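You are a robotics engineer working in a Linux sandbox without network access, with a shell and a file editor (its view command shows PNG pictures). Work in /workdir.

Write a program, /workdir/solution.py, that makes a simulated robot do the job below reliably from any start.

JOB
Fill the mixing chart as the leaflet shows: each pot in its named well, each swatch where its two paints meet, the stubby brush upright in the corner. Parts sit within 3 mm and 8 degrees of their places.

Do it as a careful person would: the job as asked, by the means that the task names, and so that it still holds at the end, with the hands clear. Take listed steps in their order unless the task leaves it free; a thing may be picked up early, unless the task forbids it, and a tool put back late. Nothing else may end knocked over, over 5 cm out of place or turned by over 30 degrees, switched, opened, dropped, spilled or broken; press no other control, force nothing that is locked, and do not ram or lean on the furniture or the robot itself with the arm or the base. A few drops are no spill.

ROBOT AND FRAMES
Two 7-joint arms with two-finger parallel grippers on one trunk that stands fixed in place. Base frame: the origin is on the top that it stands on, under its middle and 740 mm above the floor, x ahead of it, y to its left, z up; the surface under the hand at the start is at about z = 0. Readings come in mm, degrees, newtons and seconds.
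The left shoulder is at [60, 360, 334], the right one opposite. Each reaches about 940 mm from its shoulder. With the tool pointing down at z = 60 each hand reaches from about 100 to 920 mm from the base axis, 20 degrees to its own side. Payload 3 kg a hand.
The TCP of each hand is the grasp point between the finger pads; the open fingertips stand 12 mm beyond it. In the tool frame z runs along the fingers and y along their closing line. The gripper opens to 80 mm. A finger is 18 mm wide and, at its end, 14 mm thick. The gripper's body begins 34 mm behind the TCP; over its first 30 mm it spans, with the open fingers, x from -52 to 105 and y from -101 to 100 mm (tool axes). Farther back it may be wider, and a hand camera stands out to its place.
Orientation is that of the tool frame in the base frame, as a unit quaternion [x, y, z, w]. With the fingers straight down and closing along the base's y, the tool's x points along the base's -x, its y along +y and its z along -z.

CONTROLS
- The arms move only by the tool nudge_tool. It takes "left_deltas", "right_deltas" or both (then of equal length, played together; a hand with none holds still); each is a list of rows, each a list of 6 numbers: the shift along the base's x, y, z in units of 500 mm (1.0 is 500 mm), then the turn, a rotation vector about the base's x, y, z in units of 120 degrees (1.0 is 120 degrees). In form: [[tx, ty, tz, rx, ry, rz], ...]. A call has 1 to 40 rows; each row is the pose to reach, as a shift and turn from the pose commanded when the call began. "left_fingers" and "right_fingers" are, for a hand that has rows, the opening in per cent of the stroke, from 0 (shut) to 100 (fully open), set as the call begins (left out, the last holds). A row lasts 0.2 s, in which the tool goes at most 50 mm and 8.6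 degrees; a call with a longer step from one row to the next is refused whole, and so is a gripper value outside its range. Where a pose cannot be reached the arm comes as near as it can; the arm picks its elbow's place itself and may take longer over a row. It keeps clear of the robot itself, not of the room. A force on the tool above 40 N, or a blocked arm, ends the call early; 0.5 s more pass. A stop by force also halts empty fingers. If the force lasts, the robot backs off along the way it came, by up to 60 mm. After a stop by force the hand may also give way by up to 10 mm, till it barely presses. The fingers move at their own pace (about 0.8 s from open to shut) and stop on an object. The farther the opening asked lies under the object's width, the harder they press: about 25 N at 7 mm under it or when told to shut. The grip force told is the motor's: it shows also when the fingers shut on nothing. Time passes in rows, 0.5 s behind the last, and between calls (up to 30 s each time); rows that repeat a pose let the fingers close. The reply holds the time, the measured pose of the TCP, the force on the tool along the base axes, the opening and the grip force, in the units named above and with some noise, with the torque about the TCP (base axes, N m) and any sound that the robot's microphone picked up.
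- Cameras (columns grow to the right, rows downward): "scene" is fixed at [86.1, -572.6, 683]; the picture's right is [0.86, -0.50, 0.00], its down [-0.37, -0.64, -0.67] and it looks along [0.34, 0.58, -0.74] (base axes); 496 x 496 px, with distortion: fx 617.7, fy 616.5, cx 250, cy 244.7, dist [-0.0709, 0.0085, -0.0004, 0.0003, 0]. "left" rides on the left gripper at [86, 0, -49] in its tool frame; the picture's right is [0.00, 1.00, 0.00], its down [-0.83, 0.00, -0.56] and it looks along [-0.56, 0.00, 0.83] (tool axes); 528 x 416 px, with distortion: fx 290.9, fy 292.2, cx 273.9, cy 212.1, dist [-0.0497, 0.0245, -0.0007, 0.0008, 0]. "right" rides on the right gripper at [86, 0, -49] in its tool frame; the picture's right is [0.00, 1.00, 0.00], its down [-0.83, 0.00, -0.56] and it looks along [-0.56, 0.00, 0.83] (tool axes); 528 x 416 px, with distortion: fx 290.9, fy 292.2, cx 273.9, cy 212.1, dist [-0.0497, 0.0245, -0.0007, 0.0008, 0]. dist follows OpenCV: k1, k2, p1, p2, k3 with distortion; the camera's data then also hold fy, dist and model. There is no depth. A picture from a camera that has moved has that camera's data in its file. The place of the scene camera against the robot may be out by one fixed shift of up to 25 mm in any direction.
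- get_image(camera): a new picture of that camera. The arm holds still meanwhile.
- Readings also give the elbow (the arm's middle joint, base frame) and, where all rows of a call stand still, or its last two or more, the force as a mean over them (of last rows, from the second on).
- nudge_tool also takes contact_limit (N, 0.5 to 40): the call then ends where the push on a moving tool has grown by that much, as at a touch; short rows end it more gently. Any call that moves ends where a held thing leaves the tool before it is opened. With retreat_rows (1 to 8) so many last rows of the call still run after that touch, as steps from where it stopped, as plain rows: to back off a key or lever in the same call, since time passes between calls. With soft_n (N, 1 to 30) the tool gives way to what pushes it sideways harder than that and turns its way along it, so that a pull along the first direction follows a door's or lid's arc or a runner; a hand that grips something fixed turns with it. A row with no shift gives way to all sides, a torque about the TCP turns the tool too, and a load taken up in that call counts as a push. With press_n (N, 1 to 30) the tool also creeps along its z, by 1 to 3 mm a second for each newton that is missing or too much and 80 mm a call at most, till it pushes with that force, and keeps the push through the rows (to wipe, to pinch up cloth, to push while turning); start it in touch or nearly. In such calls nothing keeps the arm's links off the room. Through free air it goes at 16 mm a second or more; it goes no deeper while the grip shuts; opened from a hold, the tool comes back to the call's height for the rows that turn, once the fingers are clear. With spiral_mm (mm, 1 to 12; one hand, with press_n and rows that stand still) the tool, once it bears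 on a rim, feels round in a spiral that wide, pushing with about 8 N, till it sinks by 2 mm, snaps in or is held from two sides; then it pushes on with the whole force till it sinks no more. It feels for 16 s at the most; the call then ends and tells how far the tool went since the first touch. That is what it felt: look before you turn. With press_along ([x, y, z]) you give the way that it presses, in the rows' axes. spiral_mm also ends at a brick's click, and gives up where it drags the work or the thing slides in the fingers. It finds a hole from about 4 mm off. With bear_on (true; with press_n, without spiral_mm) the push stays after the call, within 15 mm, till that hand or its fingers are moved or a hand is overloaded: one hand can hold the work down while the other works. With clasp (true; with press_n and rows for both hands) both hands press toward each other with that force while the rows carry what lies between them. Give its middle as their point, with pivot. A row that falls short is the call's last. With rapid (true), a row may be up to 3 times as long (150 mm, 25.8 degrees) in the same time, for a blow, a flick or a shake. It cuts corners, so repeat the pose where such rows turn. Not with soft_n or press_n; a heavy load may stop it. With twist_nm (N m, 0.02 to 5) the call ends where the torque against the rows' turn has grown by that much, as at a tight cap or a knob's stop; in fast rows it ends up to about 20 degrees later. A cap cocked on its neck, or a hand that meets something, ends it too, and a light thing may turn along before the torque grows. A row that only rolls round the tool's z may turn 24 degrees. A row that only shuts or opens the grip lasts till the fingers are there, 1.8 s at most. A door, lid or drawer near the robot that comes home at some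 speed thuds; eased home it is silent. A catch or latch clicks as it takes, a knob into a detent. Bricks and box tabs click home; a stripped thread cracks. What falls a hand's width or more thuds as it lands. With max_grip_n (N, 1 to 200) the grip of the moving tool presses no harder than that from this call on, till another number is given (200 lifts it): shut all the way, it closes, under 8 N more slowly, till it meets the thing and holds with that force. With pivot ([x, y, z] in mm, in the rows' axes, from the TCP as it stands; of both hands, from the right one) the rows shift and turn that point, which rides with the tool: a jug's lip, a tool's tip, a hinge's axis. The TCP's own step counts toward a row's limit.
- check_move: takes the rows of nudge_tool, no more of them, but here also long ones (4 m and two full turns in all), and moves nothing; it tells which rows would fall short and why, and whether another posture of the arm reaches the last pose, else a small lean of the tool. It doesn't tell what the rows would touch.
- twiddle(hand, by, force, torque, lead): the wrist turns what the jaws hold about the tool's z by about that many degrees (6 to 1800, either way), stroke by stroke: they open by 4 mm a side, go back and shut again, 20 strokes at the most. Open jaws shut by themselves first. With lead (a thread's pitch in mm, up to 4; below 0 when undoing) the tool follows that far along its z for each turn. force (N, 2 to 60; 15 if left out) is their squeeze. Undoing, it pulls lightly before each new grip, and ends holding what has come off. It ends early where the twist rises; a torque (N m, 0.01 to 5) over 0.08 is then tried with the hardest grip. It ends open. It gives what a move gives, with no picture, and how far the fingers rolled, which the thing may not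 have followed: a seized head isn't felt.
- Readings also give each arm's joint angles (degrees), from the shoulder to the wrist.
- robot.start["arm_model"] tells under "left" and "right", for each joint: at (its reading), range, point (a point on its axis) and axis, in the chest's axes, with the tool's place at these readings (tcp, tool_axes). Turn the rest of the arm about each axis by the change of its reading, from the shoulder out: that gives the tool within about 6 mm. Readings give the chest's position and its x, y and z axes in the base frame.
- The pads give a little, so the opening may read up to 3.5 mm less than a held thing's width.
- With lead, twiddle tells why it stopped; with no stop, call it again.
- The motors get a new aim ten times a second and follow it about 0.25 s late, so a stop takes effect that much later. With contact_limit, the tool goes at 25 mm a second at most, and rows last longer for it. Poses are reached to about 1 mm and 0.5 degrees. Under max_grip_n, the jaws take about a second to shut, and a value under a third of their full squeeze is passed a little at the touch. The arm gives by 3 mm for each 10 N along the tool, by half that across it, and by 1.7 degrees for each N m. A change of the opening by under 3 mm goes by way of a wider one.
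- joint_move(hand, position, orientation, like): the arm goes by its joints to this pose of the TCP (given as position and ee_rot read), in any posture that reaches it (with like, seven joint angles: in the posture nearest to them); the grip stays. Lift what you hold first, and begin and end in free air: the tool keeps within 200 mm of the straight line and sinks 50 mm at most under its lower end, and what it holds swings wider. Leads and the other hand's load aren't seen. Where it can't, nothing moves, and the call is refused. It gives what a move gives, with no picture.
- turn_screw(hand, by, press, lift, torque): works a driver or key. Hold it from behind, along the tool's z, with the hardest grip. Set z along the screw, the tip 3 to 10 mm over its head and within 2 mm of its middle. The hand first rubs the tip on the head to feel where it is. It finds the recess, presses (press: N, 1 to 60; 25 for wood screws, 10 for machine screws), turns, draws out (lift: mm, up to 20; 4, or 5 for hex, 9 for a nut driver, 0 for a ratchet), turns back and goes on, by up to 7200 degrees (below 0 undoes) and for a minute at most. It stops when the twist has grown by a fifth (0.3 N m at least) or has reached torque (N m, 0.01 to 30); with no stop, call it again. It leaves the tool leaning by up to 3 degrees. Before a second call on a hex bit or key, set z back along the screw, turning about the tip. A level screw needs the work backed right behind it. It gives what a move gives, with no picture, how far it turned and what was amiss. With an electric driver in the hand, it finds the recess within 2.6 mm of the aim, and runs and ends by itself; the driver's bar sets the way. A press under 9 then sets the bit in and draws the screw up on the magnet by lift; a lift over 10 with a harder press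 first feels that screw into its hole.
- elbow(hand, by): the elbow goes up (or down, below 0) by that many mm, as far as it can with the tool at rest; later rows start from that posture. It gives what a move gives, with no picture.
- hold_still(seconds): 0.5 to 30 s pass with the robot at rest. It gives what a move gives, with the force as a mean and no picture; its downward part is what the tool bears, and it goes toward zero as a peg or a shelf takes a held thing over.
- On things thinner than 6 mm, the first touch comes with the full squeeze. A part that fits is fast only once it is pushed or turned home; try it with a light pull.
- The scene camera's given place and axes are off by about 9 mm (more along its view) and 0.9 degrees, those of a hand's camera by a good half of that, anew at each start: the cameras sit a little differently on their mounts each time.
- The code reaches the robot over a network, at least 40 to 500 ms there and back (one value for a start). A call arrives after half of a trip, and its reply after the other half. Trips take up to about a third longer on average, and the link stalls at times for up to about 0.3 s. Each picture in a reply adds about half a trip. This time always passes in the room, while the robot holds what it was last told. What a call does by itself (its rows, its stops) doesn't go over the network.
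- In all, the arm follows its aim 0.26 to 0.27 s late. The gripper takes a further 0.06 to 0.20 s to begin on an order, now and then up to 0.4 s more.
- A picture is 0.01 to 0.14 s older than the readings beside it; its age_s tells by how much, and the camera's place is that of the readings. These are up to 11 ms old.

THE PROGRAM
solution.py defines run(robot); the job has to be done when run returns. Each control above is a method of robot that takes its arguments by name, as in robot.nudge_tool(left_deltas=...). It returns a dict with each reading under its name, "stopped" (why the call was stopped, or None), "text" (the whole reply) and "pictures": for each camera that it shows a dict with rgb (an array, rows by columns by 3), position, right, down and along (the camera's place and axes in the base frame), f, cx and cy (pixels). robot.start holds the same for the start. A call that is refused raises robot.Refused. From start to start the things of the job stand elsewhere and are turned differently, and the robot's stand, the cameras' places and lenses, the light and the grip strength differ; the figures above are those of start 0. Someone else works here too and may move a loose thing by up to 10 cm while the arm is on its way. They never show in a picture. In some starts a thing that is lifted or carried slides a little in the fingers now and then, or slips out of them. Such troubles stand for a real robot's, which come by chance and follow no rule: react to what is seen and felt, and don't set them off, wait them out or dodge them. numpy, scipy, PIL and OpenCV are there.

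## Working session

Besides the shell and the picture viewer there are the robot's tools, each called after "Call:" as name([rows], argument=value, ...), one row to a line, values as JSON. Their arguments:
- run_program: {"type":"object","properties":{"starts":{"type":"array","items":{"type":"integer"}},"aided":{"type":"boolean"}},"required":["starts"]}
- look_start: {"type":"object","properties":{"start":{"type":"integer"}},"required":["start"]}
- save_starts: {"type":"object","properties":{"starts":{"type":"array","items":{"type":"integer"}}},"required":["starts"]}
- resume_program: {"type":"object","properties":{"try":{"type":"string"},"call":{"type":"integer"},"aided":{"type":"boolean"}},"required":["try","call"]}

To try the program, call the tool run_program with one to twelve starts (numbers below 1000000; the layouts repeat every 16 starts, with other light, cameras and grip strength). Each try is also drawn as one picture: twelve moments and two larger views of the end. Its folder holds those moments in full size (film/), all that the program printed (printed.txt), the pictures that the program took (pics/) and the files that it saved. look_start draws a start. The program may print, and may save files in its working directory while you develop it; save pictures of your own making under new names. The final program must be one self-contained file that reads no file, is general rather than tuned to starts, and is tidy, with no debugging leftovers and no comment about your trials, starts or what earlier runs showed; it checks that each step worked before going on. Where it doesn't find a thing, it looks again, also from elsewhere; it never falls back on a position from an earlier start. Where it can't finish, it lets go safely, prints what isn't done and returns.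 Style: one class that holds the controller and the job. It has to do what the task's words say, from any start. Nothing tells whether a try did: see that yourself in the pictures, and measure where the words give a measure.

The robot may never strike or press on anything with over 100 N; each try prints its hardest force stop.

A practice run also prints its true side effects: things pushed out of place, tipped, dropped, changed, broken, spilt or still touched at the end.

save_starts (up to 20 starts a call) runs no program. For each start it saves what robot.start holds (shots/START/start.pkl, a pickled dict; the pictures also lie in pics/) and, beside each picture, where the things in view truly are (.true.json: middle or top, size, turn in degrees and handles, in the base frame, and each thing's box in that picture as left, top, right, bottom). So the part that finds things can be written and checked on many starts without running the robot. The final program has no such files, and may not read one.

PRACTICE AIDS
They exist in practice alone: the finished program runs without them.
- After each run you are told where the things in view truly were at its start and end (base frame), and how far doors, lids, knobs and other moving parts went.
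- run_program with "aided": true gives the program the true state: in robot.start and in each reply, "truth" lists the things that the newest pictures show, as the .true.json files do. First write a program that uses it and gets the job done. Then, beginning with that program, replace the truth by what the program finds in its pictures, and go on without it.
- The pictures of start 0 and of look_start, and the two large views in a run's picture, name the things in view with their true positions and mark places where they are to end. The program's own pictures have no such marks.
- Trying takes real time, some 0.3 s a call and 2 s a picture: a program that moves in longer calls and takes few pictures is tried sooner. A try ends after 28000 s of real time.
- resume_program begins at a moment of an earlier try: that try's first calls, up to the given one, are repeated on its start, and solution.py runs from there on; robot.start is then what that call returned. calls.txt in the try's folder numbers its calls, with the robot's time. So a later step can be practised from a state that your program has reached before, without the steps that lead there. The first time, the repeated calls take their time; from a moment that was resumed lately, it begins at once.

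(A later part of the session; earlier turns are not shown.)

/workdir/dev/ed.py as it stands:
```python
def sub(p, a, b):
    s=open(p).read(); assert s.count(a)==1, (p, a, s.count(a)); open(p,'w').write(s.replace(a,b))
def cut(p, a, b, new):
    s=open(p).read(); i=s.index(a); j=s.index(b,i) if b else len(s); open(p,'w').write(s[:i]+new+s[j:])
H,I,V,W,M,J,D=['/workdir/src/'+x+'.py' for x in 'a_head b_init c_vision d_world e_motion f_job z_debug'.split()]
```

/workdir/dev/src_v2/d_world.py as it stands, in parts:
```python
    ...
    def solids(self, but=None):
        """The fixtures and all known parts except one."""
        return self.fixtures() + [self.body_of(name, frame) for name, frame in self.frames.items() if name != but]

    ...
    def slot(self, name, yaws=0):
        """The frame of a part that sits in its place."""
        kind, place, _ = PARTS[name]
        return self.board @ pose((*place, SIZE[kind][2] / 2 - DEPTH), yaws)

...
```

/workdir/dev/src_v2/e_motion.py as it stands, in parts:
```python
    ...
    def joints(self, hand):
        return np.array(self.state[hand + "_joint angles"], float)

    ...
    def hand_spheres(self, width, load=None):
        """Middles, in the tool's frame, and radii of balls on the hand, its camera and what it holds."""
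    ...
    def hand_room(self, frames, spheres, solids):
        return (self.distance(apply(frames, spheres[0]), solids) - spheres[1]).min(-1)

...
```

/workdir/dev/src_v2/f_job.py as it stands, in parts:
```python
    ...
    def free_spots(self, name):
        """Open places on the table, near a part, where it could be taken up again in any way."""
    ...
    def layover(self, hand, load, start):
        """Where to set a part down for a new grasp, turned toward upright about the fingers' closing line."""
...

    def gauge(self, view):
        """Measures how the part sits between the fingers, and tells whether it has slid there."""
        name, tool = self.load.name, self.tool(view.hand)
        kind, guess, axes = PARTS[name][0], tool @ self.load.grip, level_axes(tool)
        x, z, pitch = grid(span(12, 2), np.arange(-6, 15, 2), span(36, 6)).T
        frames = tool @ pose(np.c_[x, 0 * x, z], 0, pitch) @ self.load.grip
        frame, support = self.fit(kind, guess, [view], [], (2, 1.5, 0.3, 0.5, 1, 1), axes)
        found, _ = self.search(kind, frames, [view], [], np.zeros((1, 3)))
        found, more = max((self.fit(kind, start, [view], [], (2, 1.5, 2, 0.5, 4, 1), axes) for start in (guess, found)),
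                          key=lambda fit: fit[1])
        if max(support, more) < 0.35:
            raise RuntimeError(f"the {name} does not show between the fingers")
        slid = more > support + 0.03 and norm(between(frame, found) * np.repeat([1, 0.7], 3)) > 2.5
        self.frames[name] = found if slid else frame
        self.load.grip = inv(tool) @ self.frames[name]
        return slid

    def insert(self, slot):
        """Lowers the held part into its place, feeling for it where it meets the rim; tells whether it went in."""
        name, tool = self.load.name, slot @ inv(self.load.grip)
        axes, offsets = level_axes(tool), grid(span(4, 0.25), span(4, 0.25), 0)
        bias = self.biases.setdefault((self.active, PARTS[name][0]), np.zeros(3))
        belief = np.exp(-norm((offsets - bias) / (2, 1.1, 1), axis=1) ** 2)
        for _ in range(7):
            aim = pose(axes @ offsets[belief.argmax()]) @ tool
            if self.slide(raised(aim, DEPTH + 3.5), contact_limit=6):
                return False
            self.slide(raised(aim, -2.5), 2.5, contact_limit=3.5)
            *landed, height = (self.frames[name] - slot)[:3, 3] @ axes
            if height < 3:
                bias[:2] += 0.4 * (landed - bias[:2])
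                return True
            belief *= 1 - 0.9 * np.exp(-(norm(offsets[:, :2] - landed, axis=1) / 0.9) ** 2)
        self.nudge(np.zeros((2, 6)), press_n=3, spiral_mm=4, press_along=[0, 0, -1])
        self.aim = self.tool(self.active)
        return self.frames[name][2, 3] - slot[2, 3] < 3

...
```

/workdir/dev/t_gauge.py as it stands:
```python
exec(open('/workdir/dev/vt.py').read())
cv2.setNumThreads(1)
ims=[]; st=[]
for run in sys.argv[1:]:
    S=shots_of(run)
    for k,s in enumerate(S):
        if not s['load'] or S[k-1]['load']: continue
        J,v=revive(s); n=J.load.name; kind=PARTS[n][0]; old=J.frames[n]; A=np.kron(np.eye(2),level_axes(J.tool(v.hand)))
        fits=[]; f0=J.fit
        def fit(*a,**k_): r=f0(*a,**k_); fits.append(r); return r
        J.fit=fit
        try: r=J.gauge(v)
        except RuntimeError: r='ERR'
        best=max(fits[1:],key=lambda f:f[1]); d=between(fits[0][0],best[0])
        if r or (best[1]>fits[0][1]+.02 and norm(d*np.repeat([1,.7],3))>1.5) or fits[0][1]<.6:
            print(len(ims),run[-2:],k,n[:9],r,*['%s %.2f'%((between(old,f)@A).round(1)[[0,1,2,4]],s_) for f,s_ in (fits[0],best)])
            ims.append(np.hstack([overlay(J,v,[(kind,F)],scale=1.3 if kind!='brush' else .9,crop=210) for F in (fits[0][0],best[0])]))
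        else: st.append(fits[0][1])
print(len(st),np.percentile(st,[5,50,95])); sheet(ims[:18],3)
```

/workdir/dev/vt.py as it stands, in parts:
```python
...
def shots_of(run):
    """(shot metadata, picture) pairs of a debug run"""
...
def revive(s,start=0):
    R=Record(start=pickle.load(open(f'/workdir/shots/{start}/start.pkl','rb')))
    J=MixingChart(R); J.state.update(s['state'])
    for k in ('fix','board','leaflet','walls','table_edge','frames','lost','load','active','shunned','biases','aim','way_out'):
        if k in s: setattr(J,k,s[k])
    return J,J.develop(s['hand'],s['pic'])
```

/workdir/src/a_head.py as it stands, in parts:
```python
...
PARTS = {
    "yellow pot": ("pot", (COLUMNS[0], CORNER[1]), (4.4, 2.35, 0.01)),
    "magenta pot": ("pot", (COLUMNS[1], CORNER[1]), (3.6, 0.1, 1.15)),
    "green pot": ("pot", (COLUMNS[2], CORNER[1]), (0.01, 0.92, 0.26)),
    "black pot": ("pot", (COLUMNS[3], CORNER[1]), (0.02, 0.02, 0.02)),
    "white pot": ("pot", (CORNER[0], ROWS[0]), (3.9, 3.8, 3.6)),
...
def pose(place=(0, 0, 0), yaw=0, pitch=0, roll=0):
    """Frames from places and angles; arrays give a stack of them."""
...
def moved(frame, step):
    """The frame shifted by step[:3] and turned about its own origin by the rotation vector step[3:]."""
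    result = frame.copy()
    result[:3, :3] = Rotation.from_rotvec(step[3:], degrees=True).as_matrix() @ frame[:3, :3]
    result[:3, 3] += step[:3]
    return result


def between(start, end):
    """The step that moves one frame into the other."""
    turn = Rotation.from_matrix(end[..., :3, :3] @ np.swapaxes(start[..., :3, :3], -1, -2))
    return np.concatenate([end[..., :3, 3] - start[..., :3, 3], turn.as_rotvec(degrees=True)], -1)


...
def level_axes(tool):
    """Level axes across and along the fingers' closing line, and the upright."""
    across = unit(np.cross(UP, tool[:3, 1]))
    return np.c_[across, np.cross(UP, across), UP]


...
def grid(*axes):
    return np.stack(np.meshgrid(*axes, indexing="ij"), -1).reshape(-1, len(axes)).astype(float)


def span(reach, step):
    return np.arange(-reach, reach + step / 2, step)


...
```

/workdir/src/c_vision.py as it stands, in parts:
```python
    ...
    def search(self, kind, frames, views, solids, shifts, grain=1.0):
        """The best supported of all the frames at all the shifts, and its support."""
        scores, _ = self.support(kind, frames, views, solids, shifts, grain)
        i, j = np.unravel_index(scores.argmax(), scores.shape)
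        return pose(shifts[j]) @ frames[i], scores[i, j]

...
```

View /workdir/pics/m.png

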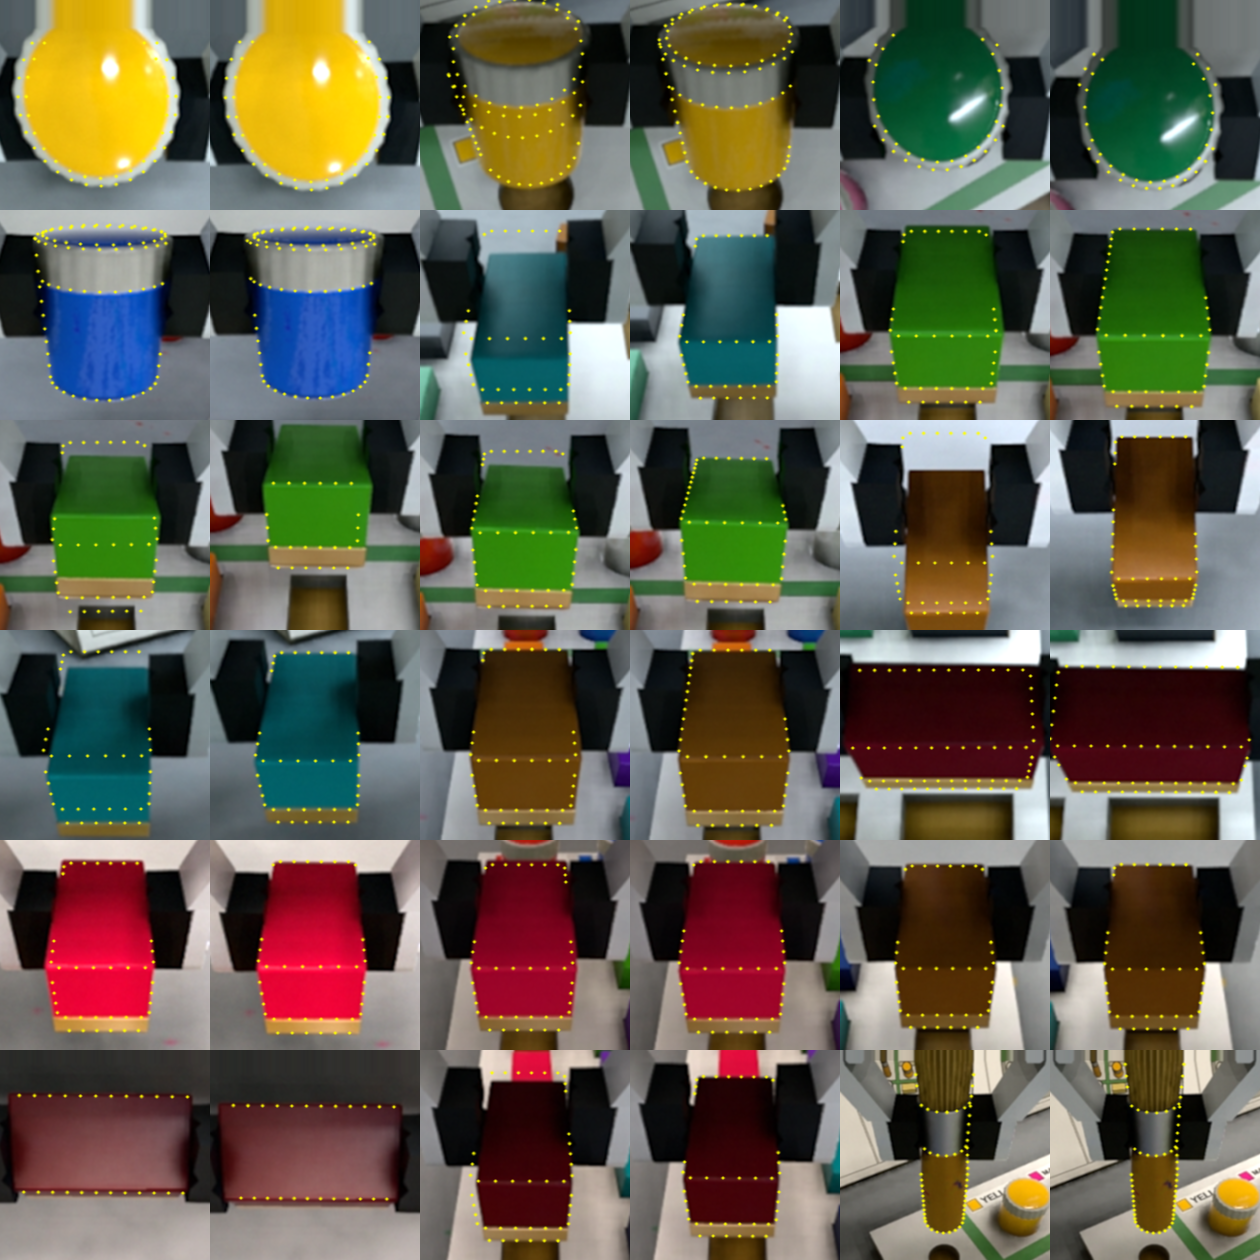

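```bash
cd /workdir; python3 - <<'E'
exec(open('/workdir/dev/ed.py').read())
cut(J,'    def gauge(self, view):','    def insert(self','''    def gauge(self, view):
        """Measures how the part sits between the fingers; tells whether it has slid there and whether it shows."""
        name, tool = self.load.name, self.tool(view.hand)
        kind, axes = PARTS[name][0], level_axes(tool)
        shifts = grid(span(2, 1), span(1.5, 0.75), 0) @ axes.T
        guess, _ = self.search(kind, self.frames[name][None], [view], [], shifts)
        frame, support = self.fit(kind, guess, [view], [], (2, 1.5, 0.3, 0.5, 1, 1), axes)
        shifts, slid, best = grid(span(12, 2), 0, np.arange(-16, 7, 2)) @ axes.T, None, support + 0.06
        for angle in span(36, 6):
            turned = moved(frame, np.r_[0, 0, 0, axes[:, 1] * angle])
            start, _ = self.search(kind, turned[None], [view], [], shifts)
            found, merit = self.fit(kind, start, [view], [], (2, 1.5, 2, 0.5, 4, 1), axes)
            change = norm(between(frame, found) * np.repeat([1, 0.7], 3))
            if change > 1.5 and merit - 0.004 * change > best:
                slid, best = found, merit - 0.004 * change
        if best > 0.5:
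            self.frames[name] = frame if slid is None else slid
            self.load.grip = inv(tool) @ self.frames[name]
        return best > 0.5 and slid is not None, best > 0.5

''')
s=open('/workdir/dev/t_gauge.py').read()
s=s.replace("try: r=J.gauge(v)","t0=time.time()\n        try: r=J.gauge(v)").replace("best=max(fits[1:],key=lambda f:f[1])","best=([f for f in fits if f[0] is J.frames[n]] or fits)[0]").replace("if r or (","if r[0] or not r[1] or (").replace("print(len(st)","print(time.time()-t0,len(st)")
open('/workdir/dev/t_gauge.py','w').write(s)
E
OMP_NUM_THREADS=1 python3 dev/t_gauge.py 013_start0 013_start2 013_start5 013_start9
cat > /tmp/d1.py <<'E'
exec(open('/workdir/dev/vt.py').read())
S=shots_of('013_start0'); J,v=revive(S[290]); print(J.gauge(v)); ld=J.load; h=J.active
print(between(pose(),ld.grip), J.frames[ld.name][:3,3], J.lost)
tools=J.slot(ld.name,[0,180])@inv(ld.grip)
for T in tools:
    sp=J.hand_spheres(ld.width+8); print([ (i,round(float(J.hand_room(T,sp,[b])),1)) for i,b in enumerate(J.solids(ld.name)) if J.hand_room(T,sp,[b])<2])
print(J.layover(h,ld,J.joints(h)), J.free_spots(ld.name), J.frames[ld.name])
E
python3 /tmp/d1.py
```

```text
0 t0 33 yellow po (True, np.True_) [ 2.4  1.3 -0.  -1.6] 0.51 [  0.7   0.8  -0.6 -20.7] 0.77
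1 t0 49 blue pot (False, True) [-0.3  0.7 -0.4 -1.1] 0.59 [-0.3  0.7 -0.4 -1.1] 0.59
2 t0 140 teal swat (True, np.True_) [ 1.3 -0.4 -0.1  0. ] 0.20 [ 0.  -0.3 -6.3 -0.4] 0.74
3 t0 290 leaf gree (False, True) [-0.5  0.  -0.1  0.4] 0.57 [-0.5  0.  -0.1  0.4] 0.57
4 t0 295 leaf gree (True, np.True_) [-0.3  0.5 -0.   0.3] 0.32 [ -3.4   0.8  -1.1 -11.2] 0.82
5 t0 301 leaf gree (True, np.True_) [-0.2  0.7  0.1 -0.8] 0.69 [ 0.7  0.8 -1.4 -6.6] 0.81
6 t0 356 brown swa (True, np.True_) [-1.5  0.1  0.  -0.1] 0.28 [-0.8  0.5 -9.  14.6] 0.69
7 t0 363 teal swat (True, np.True_) [2.5 0.3 0.  0.3] 0.54 [-1.2  0.4 -3.7  1. ] 0.79
8 t2 140 crimson s (True, np.True_) [-1.2  0.2  0.1  0.2] 0.70 [ 1.7 -0.1  2.7 -0.9] 0.86
9 t2 162 maroon sw (True, np.True_) [-0.5 -0.7 -0.   0.5] 0.46 [-3.8 -0.1 -3.6 -0.1] 0.78
0.2496962547302246 97 [0.66 0.8  0.88]
(False, True)
[   0.2    -0.02   10.54 -179.99   -0.16   -0.68] [317.62 232.24  74.07] {}
[(13, 0.5)]
[(13, 0.5)]
None [[330.   473.41   0.  ]
 [360.   473.41   0.  ]
 [390.   473.41   0.  ]] [[ -0.01   1.    -0.   317.62]
 [ -1.    -0.01  -0.   232.24]
 [ -0.     0.     1.    74.07]
 [  0.     0.     0.     1.  ]]
```

```bash
cd /workdir; python3 - <<'E'
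exec(open('/workdir/dev/ed.py').read())
sub(J,'''grid(span(12, 2), 0, np.arange(-16, 7, 2)) @ axes.T, None''','''grid(span(12, 1), span(0.7, 0.7), np.arange(-16, 7)) @ axes.T, None''')
E
OMP_NUM_THREADS=1 python3 dev/t_gauge.py 013_start0 013_start2 013_start5 013_start9
for r in 0 2 5 9; do grep -E "TRACK.*LOST|track.*loose LOST" runs/013_start$r/log.txt | sed 's/  */ /g' | cut -d' ' -f2,5- | cut -c1-130 | awk '!s[$3 $4]++ || NR<0'; done
```

```text
0 t0 33 yellow po (True, np.True_) [ 2.4  1.3 -0.  -1.6] 0.51 [  0.7   0.8  -0.7 -20.8] 0.77
1 t0 49 blue pot (False, True) [-0.3  0.7 -0.4 -1.1] 0.59 [-0.3  0.7 -0.4 -1.1] 0.59
2 t0 140 teal swat (np.False_, np.False_) [ 1.3 -0.4 -0.1  0. ] 0.20 [ 1.3 -0.4 -0.1  0. ] 0.20
3 t0 290 leaf gree (False, True) [-0.5  0.  -0.1  0.4] 0.57 [-0.5  0.  -0.1  0.4] 0.57
4 t0 295 leaf gree (True, np.True_) [-0.3  0.5 -0.   0.3] 0.32 [ -5.3   0.5  -2.2 -10.7] 0.75
5 t0 301 leaf gree (True, np.True_) [-0.2  0.7  0.1 -0.8] 0.69 [ 0.7  0.8 -1.4 -6.6] 0.81
6 t0 356 brown swa (True, np.True_) [-1.5  0.1  0.  -0.1] 0.28 [ -0.    0.6 -11.    7.8] 0.84
7 t0 363 teal swat (True, np.True_) [2.5 0.3 0.  0.3] 0.54 [-0.7  0.4 -3.4  0.7] 0.78
8 t0 382 brown swa (True, np.True_) [ 0.1  0.4 -0.  -0.4] 0.69 [ 2.6  0.9  2.3 -0.5] 0.81
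9 t2 140 crimson s (True, np.True_) [-1.2  0.2  0.1  0.2] 0.70 [ 1.2 -0.2  2.3 -0.6] 0.84
10 t2 143 crimson s (True, np.True_) [-0.3 -0.5  0.1 -0.7] 0.66 [ 1.6 -0.1  2.3 -0.4] 0.78
11 t2 162 maroon sw (True, np.True_) [-0.5 -0.7 -0.   0.5] 0.46 [-3.4 -0.1 -3.4  0.3] 0.76
12 t5 64 violet sw (True, np.True_) [-0.9  0.2  0.  -0.9] 0.66 [ 1.5  0.8  3.  -0.6] 0.82
0.40415477752685547 94 [0.69 0.8  0.88]
328 TRACK cream swatch seated LOST [-0.47 0.08 -0. -0. 0. -0.15] sup 0.77 col 3.22 2.41
388 TRACK pale pink swatch seated LOST [-0.23 -0.26 -0. 0. 0. -0.85] sup 0.78 col 4.20 2.72
3208.2 orange swatch seated LOST [-0.32 -0.26 -0. -0. 0. -0.03] sup 0.42 col 0.76 3.50
3208.2 yellow pot seated LOST [-0.32 -0.64 -0. -0. 0. -0. ] sup 0.43 col 1.41 4.11
271 TRACK pale pink swatch seated LOST [-0.04 0.27 -0. -0. 0. -0.39] sup 0.80 col 3.95 2.69
329 TRACK mint swatch seated LOST [-0.06 0.09 -0. 0. 0. -0.29] sup 0.80 col 4.27 3.14
348 TRACK grey swatch loose LOST [ 0.02 -0.29 -0. -0. -0. -0.18] sup 0.65 col 3.87 2.92
1791.2 brush seated LOST [ 3.43 -1.89 -2.41 -0.75 -1.16 0. ] sup 0.71 col 2.83 9.00
1850.0 orange swatch seated LOST [-0.19 0.5 -0. -0. -0. -0.07] sup 0.44 col 0.80 3.61
1879.3 grey swatch loose LOST [-0.35 -0.8 -0. -0. -0. -0.48] sup 0.66 col 3.77 2.79
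674 TRACK brush seated LOST [ 2.73 -2.59 -2.51 -0.87 -0.86 0.02] sup 0.73 col 2.12 9.00
427 TRACK cream swatch seated LOST [-0.39 -0.62 -0. 0. 0. -0.58] sup 0.81 col 3.82 2.40
693 TRACK maroon swatch loose LOST [-6.03 1.59 -0. -0. 0. 5.18] sup 0.04 col 3.42 0.65
777 TRACK yellow pot seated LOST [-0.07 -0.55 0. -0. 0. -0. ] sup 0.44 col 1.36 4.19
777 TRACK black pot seated LOST [-0.06 0.59 0. -0. 0. -0. ] sup 0.43 col 1.28 3.92
777 TRACK green pot seated LOST [-0.6 0.22 0. -0. 0. -0. ] sup 0.45 col 1.83 3.45
1849.7 black pot seated LOST [-0.87 0.31 -0. -0. 0. -0. ] sup 0.44 col 1.32 3.92
```

```bash
cd /workdir; python3 - <<'E'
exec(open('/workdir/dev/ed.py').read())
cut(J,'        shifts = grid(span(2, 1), span(1.5, 0.75), 0) @ axes.T','    def insert(self','''        guess, _ = self.search(kind, self.frames[name][None], [view], [], grid(span(2, 1), span(1.5, 0.75), 0) @ axes.T)
        kept, support = self.fit(kind, guess, [view], [], (2, 1.5, 0.3, 0.5, 1, 1), axes)
        frame, best = kept, support + 0.06
        for angle in span(36, 6):
            frames = [moved(kept, np.r_[axes @ (x, 0, z), axes[:, 1] * angle])
                      for x, z in grid(span(8, 4), np.arange(-16, 7, 2))]
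            start, _ = self.search(kind, np.array(frames), [view], [], grid(span(2, 1), span(0.7, 0.7), 0) @ axes.T)
            found, merit = self.fit(kind, start, [view], [], (2, 1.5, 2, 0.5, 4, 1), axes)
            change = norm(between(kept, found) * np.repeat([1, 0.7], 3))
            if change > 1.5 and merit - 0.004 * change > best:
                frame, best = found, merit - 0.004 * change
        if best < 0.5:
            return False, False
        self.frames[name], self.load.grip = frame, inv(tool) @ frame
        return frame is not kept, True

''')
E
OMP_NUM_THREADS=1 python3 dev/t_gauge.py 013_start0 013_start2 013_start5 013_start9
```

```text
0 t0 33 yellow po (True, True) [ 2.4  1.3 -0.  -1.6] 0.51 [  0.6   0.8  -0.8 -20.7] 0.78
1 t0 49 blue pot (False, True) [-0.3  0.7 -0.4 -1.1] 0.59 [-0.3  0.7 -0.4 -1.1] 0.59
2 t0 140 teal swat (True, True) [ 1.3 -0.4 -0.1  0. ] 0.20 [-1.1 -0.4 -7.2  0.4] 0.78
3 t0 290 leaf gree (True, True) [-0.5  0.  -0.1  0.4] 0.57 [ 2.8  0.8  3.1 -0.3] 0.82
4 t0 295 leaf gree (True, True) [-0.3  0.5 -0.   0.3] 0.32 [ -2.4   0.8  -0.5 -11.4] 0.82
5 t0 301 leaf gree (True, True) [-0.2  0.7  0.1 -0.8] 0.69 [ 0.7  0.8 -1.4 -6.6] 0.81
6 t0 356 brown swa (True, True) [-1.5  0.1  0.  -0.1] 0.28 [ -0.5   0.6 -11.6   8.2] 0.85
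7 t0 363 teal swat (True, True) [2.5 0.3 0.  0.3] 0.54 [-1.1  0.4 -3.7  0.9] 0.78
8 t0 382 brown swa (True, True) [ 0.1  0.4 -0.  -0.4] 0.69 [ 2.3  0.9  2.2 -0.4] 0.81
9 t0 394 maroon sw (True, True) [-1.4 -0.8  0.1 -1.3] 0.64 [ 1.2  0.7  4.4 -1.6] 0.83
10 t2 140 crimson s (True, True) [-1.2  0.2  0.1  0.2] 0.70 [ 1.3 -0.1  2.4 -0.6] 0.85
11 t2 143 crimson s (True, True) [-0.3 -0.5  0.1 -0.7] 0.66 [ 1.6 -0.1  2.3 -0.4] 0.78
12 t2 162 maroon sw (True, True) [-0.5 -0.7 -0.   0.5] 0.46 [-4.  -0.1 -3.8  0.6] 0.78
13 t5 64 violet sw (True, True) [-0.9  0.2  0.  -0.9] 0.66 [ 1.3  0.8  2.8 -0.5] 0.82
0.3876230716705322 93 [0.7  0.8  0.88]
```

```bash
cd /workdir; ls; ls src dev; wc -l src/*.py; cat build.sh; cat dev/ed.py
```

```text
__pycache__
build.sh
dev
mont.py
pics
runs
shots
solution.py
src
start0
dev:
__pycache__
ba.py
base.py
cal.pkl
cal0.pkl
cal_ring.py
cal_swatch.py
data.py
ed.py
kin.py
mosaic.py
room.pkl
src_v1
src_v2
t_gauge.py
t_scan.py
vt.py
world0.pkl
world1.pkl
world10.pkl
world11.pkl
world12.pkl
world13.pkl
world14.pkl
world15.pkl
world2.pkl
world3.pkl
world4.pkl
world5.pkl
world6.pkl
world7.pkl
world8.pkl
world9.pkl
z.py

src:
a_head.py
b_init.py
c_vision.py
d_world.py
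e_motion.py
f_job.py
z_debug.py
z_final.py
  122 src/a_head.py
   16 src/b_init.py
  239 src/c_vision.py
  221 src/d_world.py
  257 src/e_motion.py
  393 src/f_job.py
   84 src/z_debug.py
    2 src/z_final.py
 1334 total
#!/bin/bash
cd /workdir/src; cat [a-y]_*.py z_${1:-debug}.py $2 > ../solution.py; python3 -m py_compile ../solution.py && wc -l ../solution.py
def sub(p, a, b):
    s=open(p).read(); assert s.count(a)==1, (p, a, s.count(a)); open(p,'w').write(s.replace(a,b))
def cut(p, a, b, new):
    s=open(p).read(); i=s.index(a); j=s.index(b,i) if b else len(s); open(p,'w').write(s[:i]+new+s[j:])
H,I,V,W,M,J,D=['/workdir/src/'+x+'.py' for x in 'a_head b_init c_vision d_world e_motion f_job z_debug'.split()]
```

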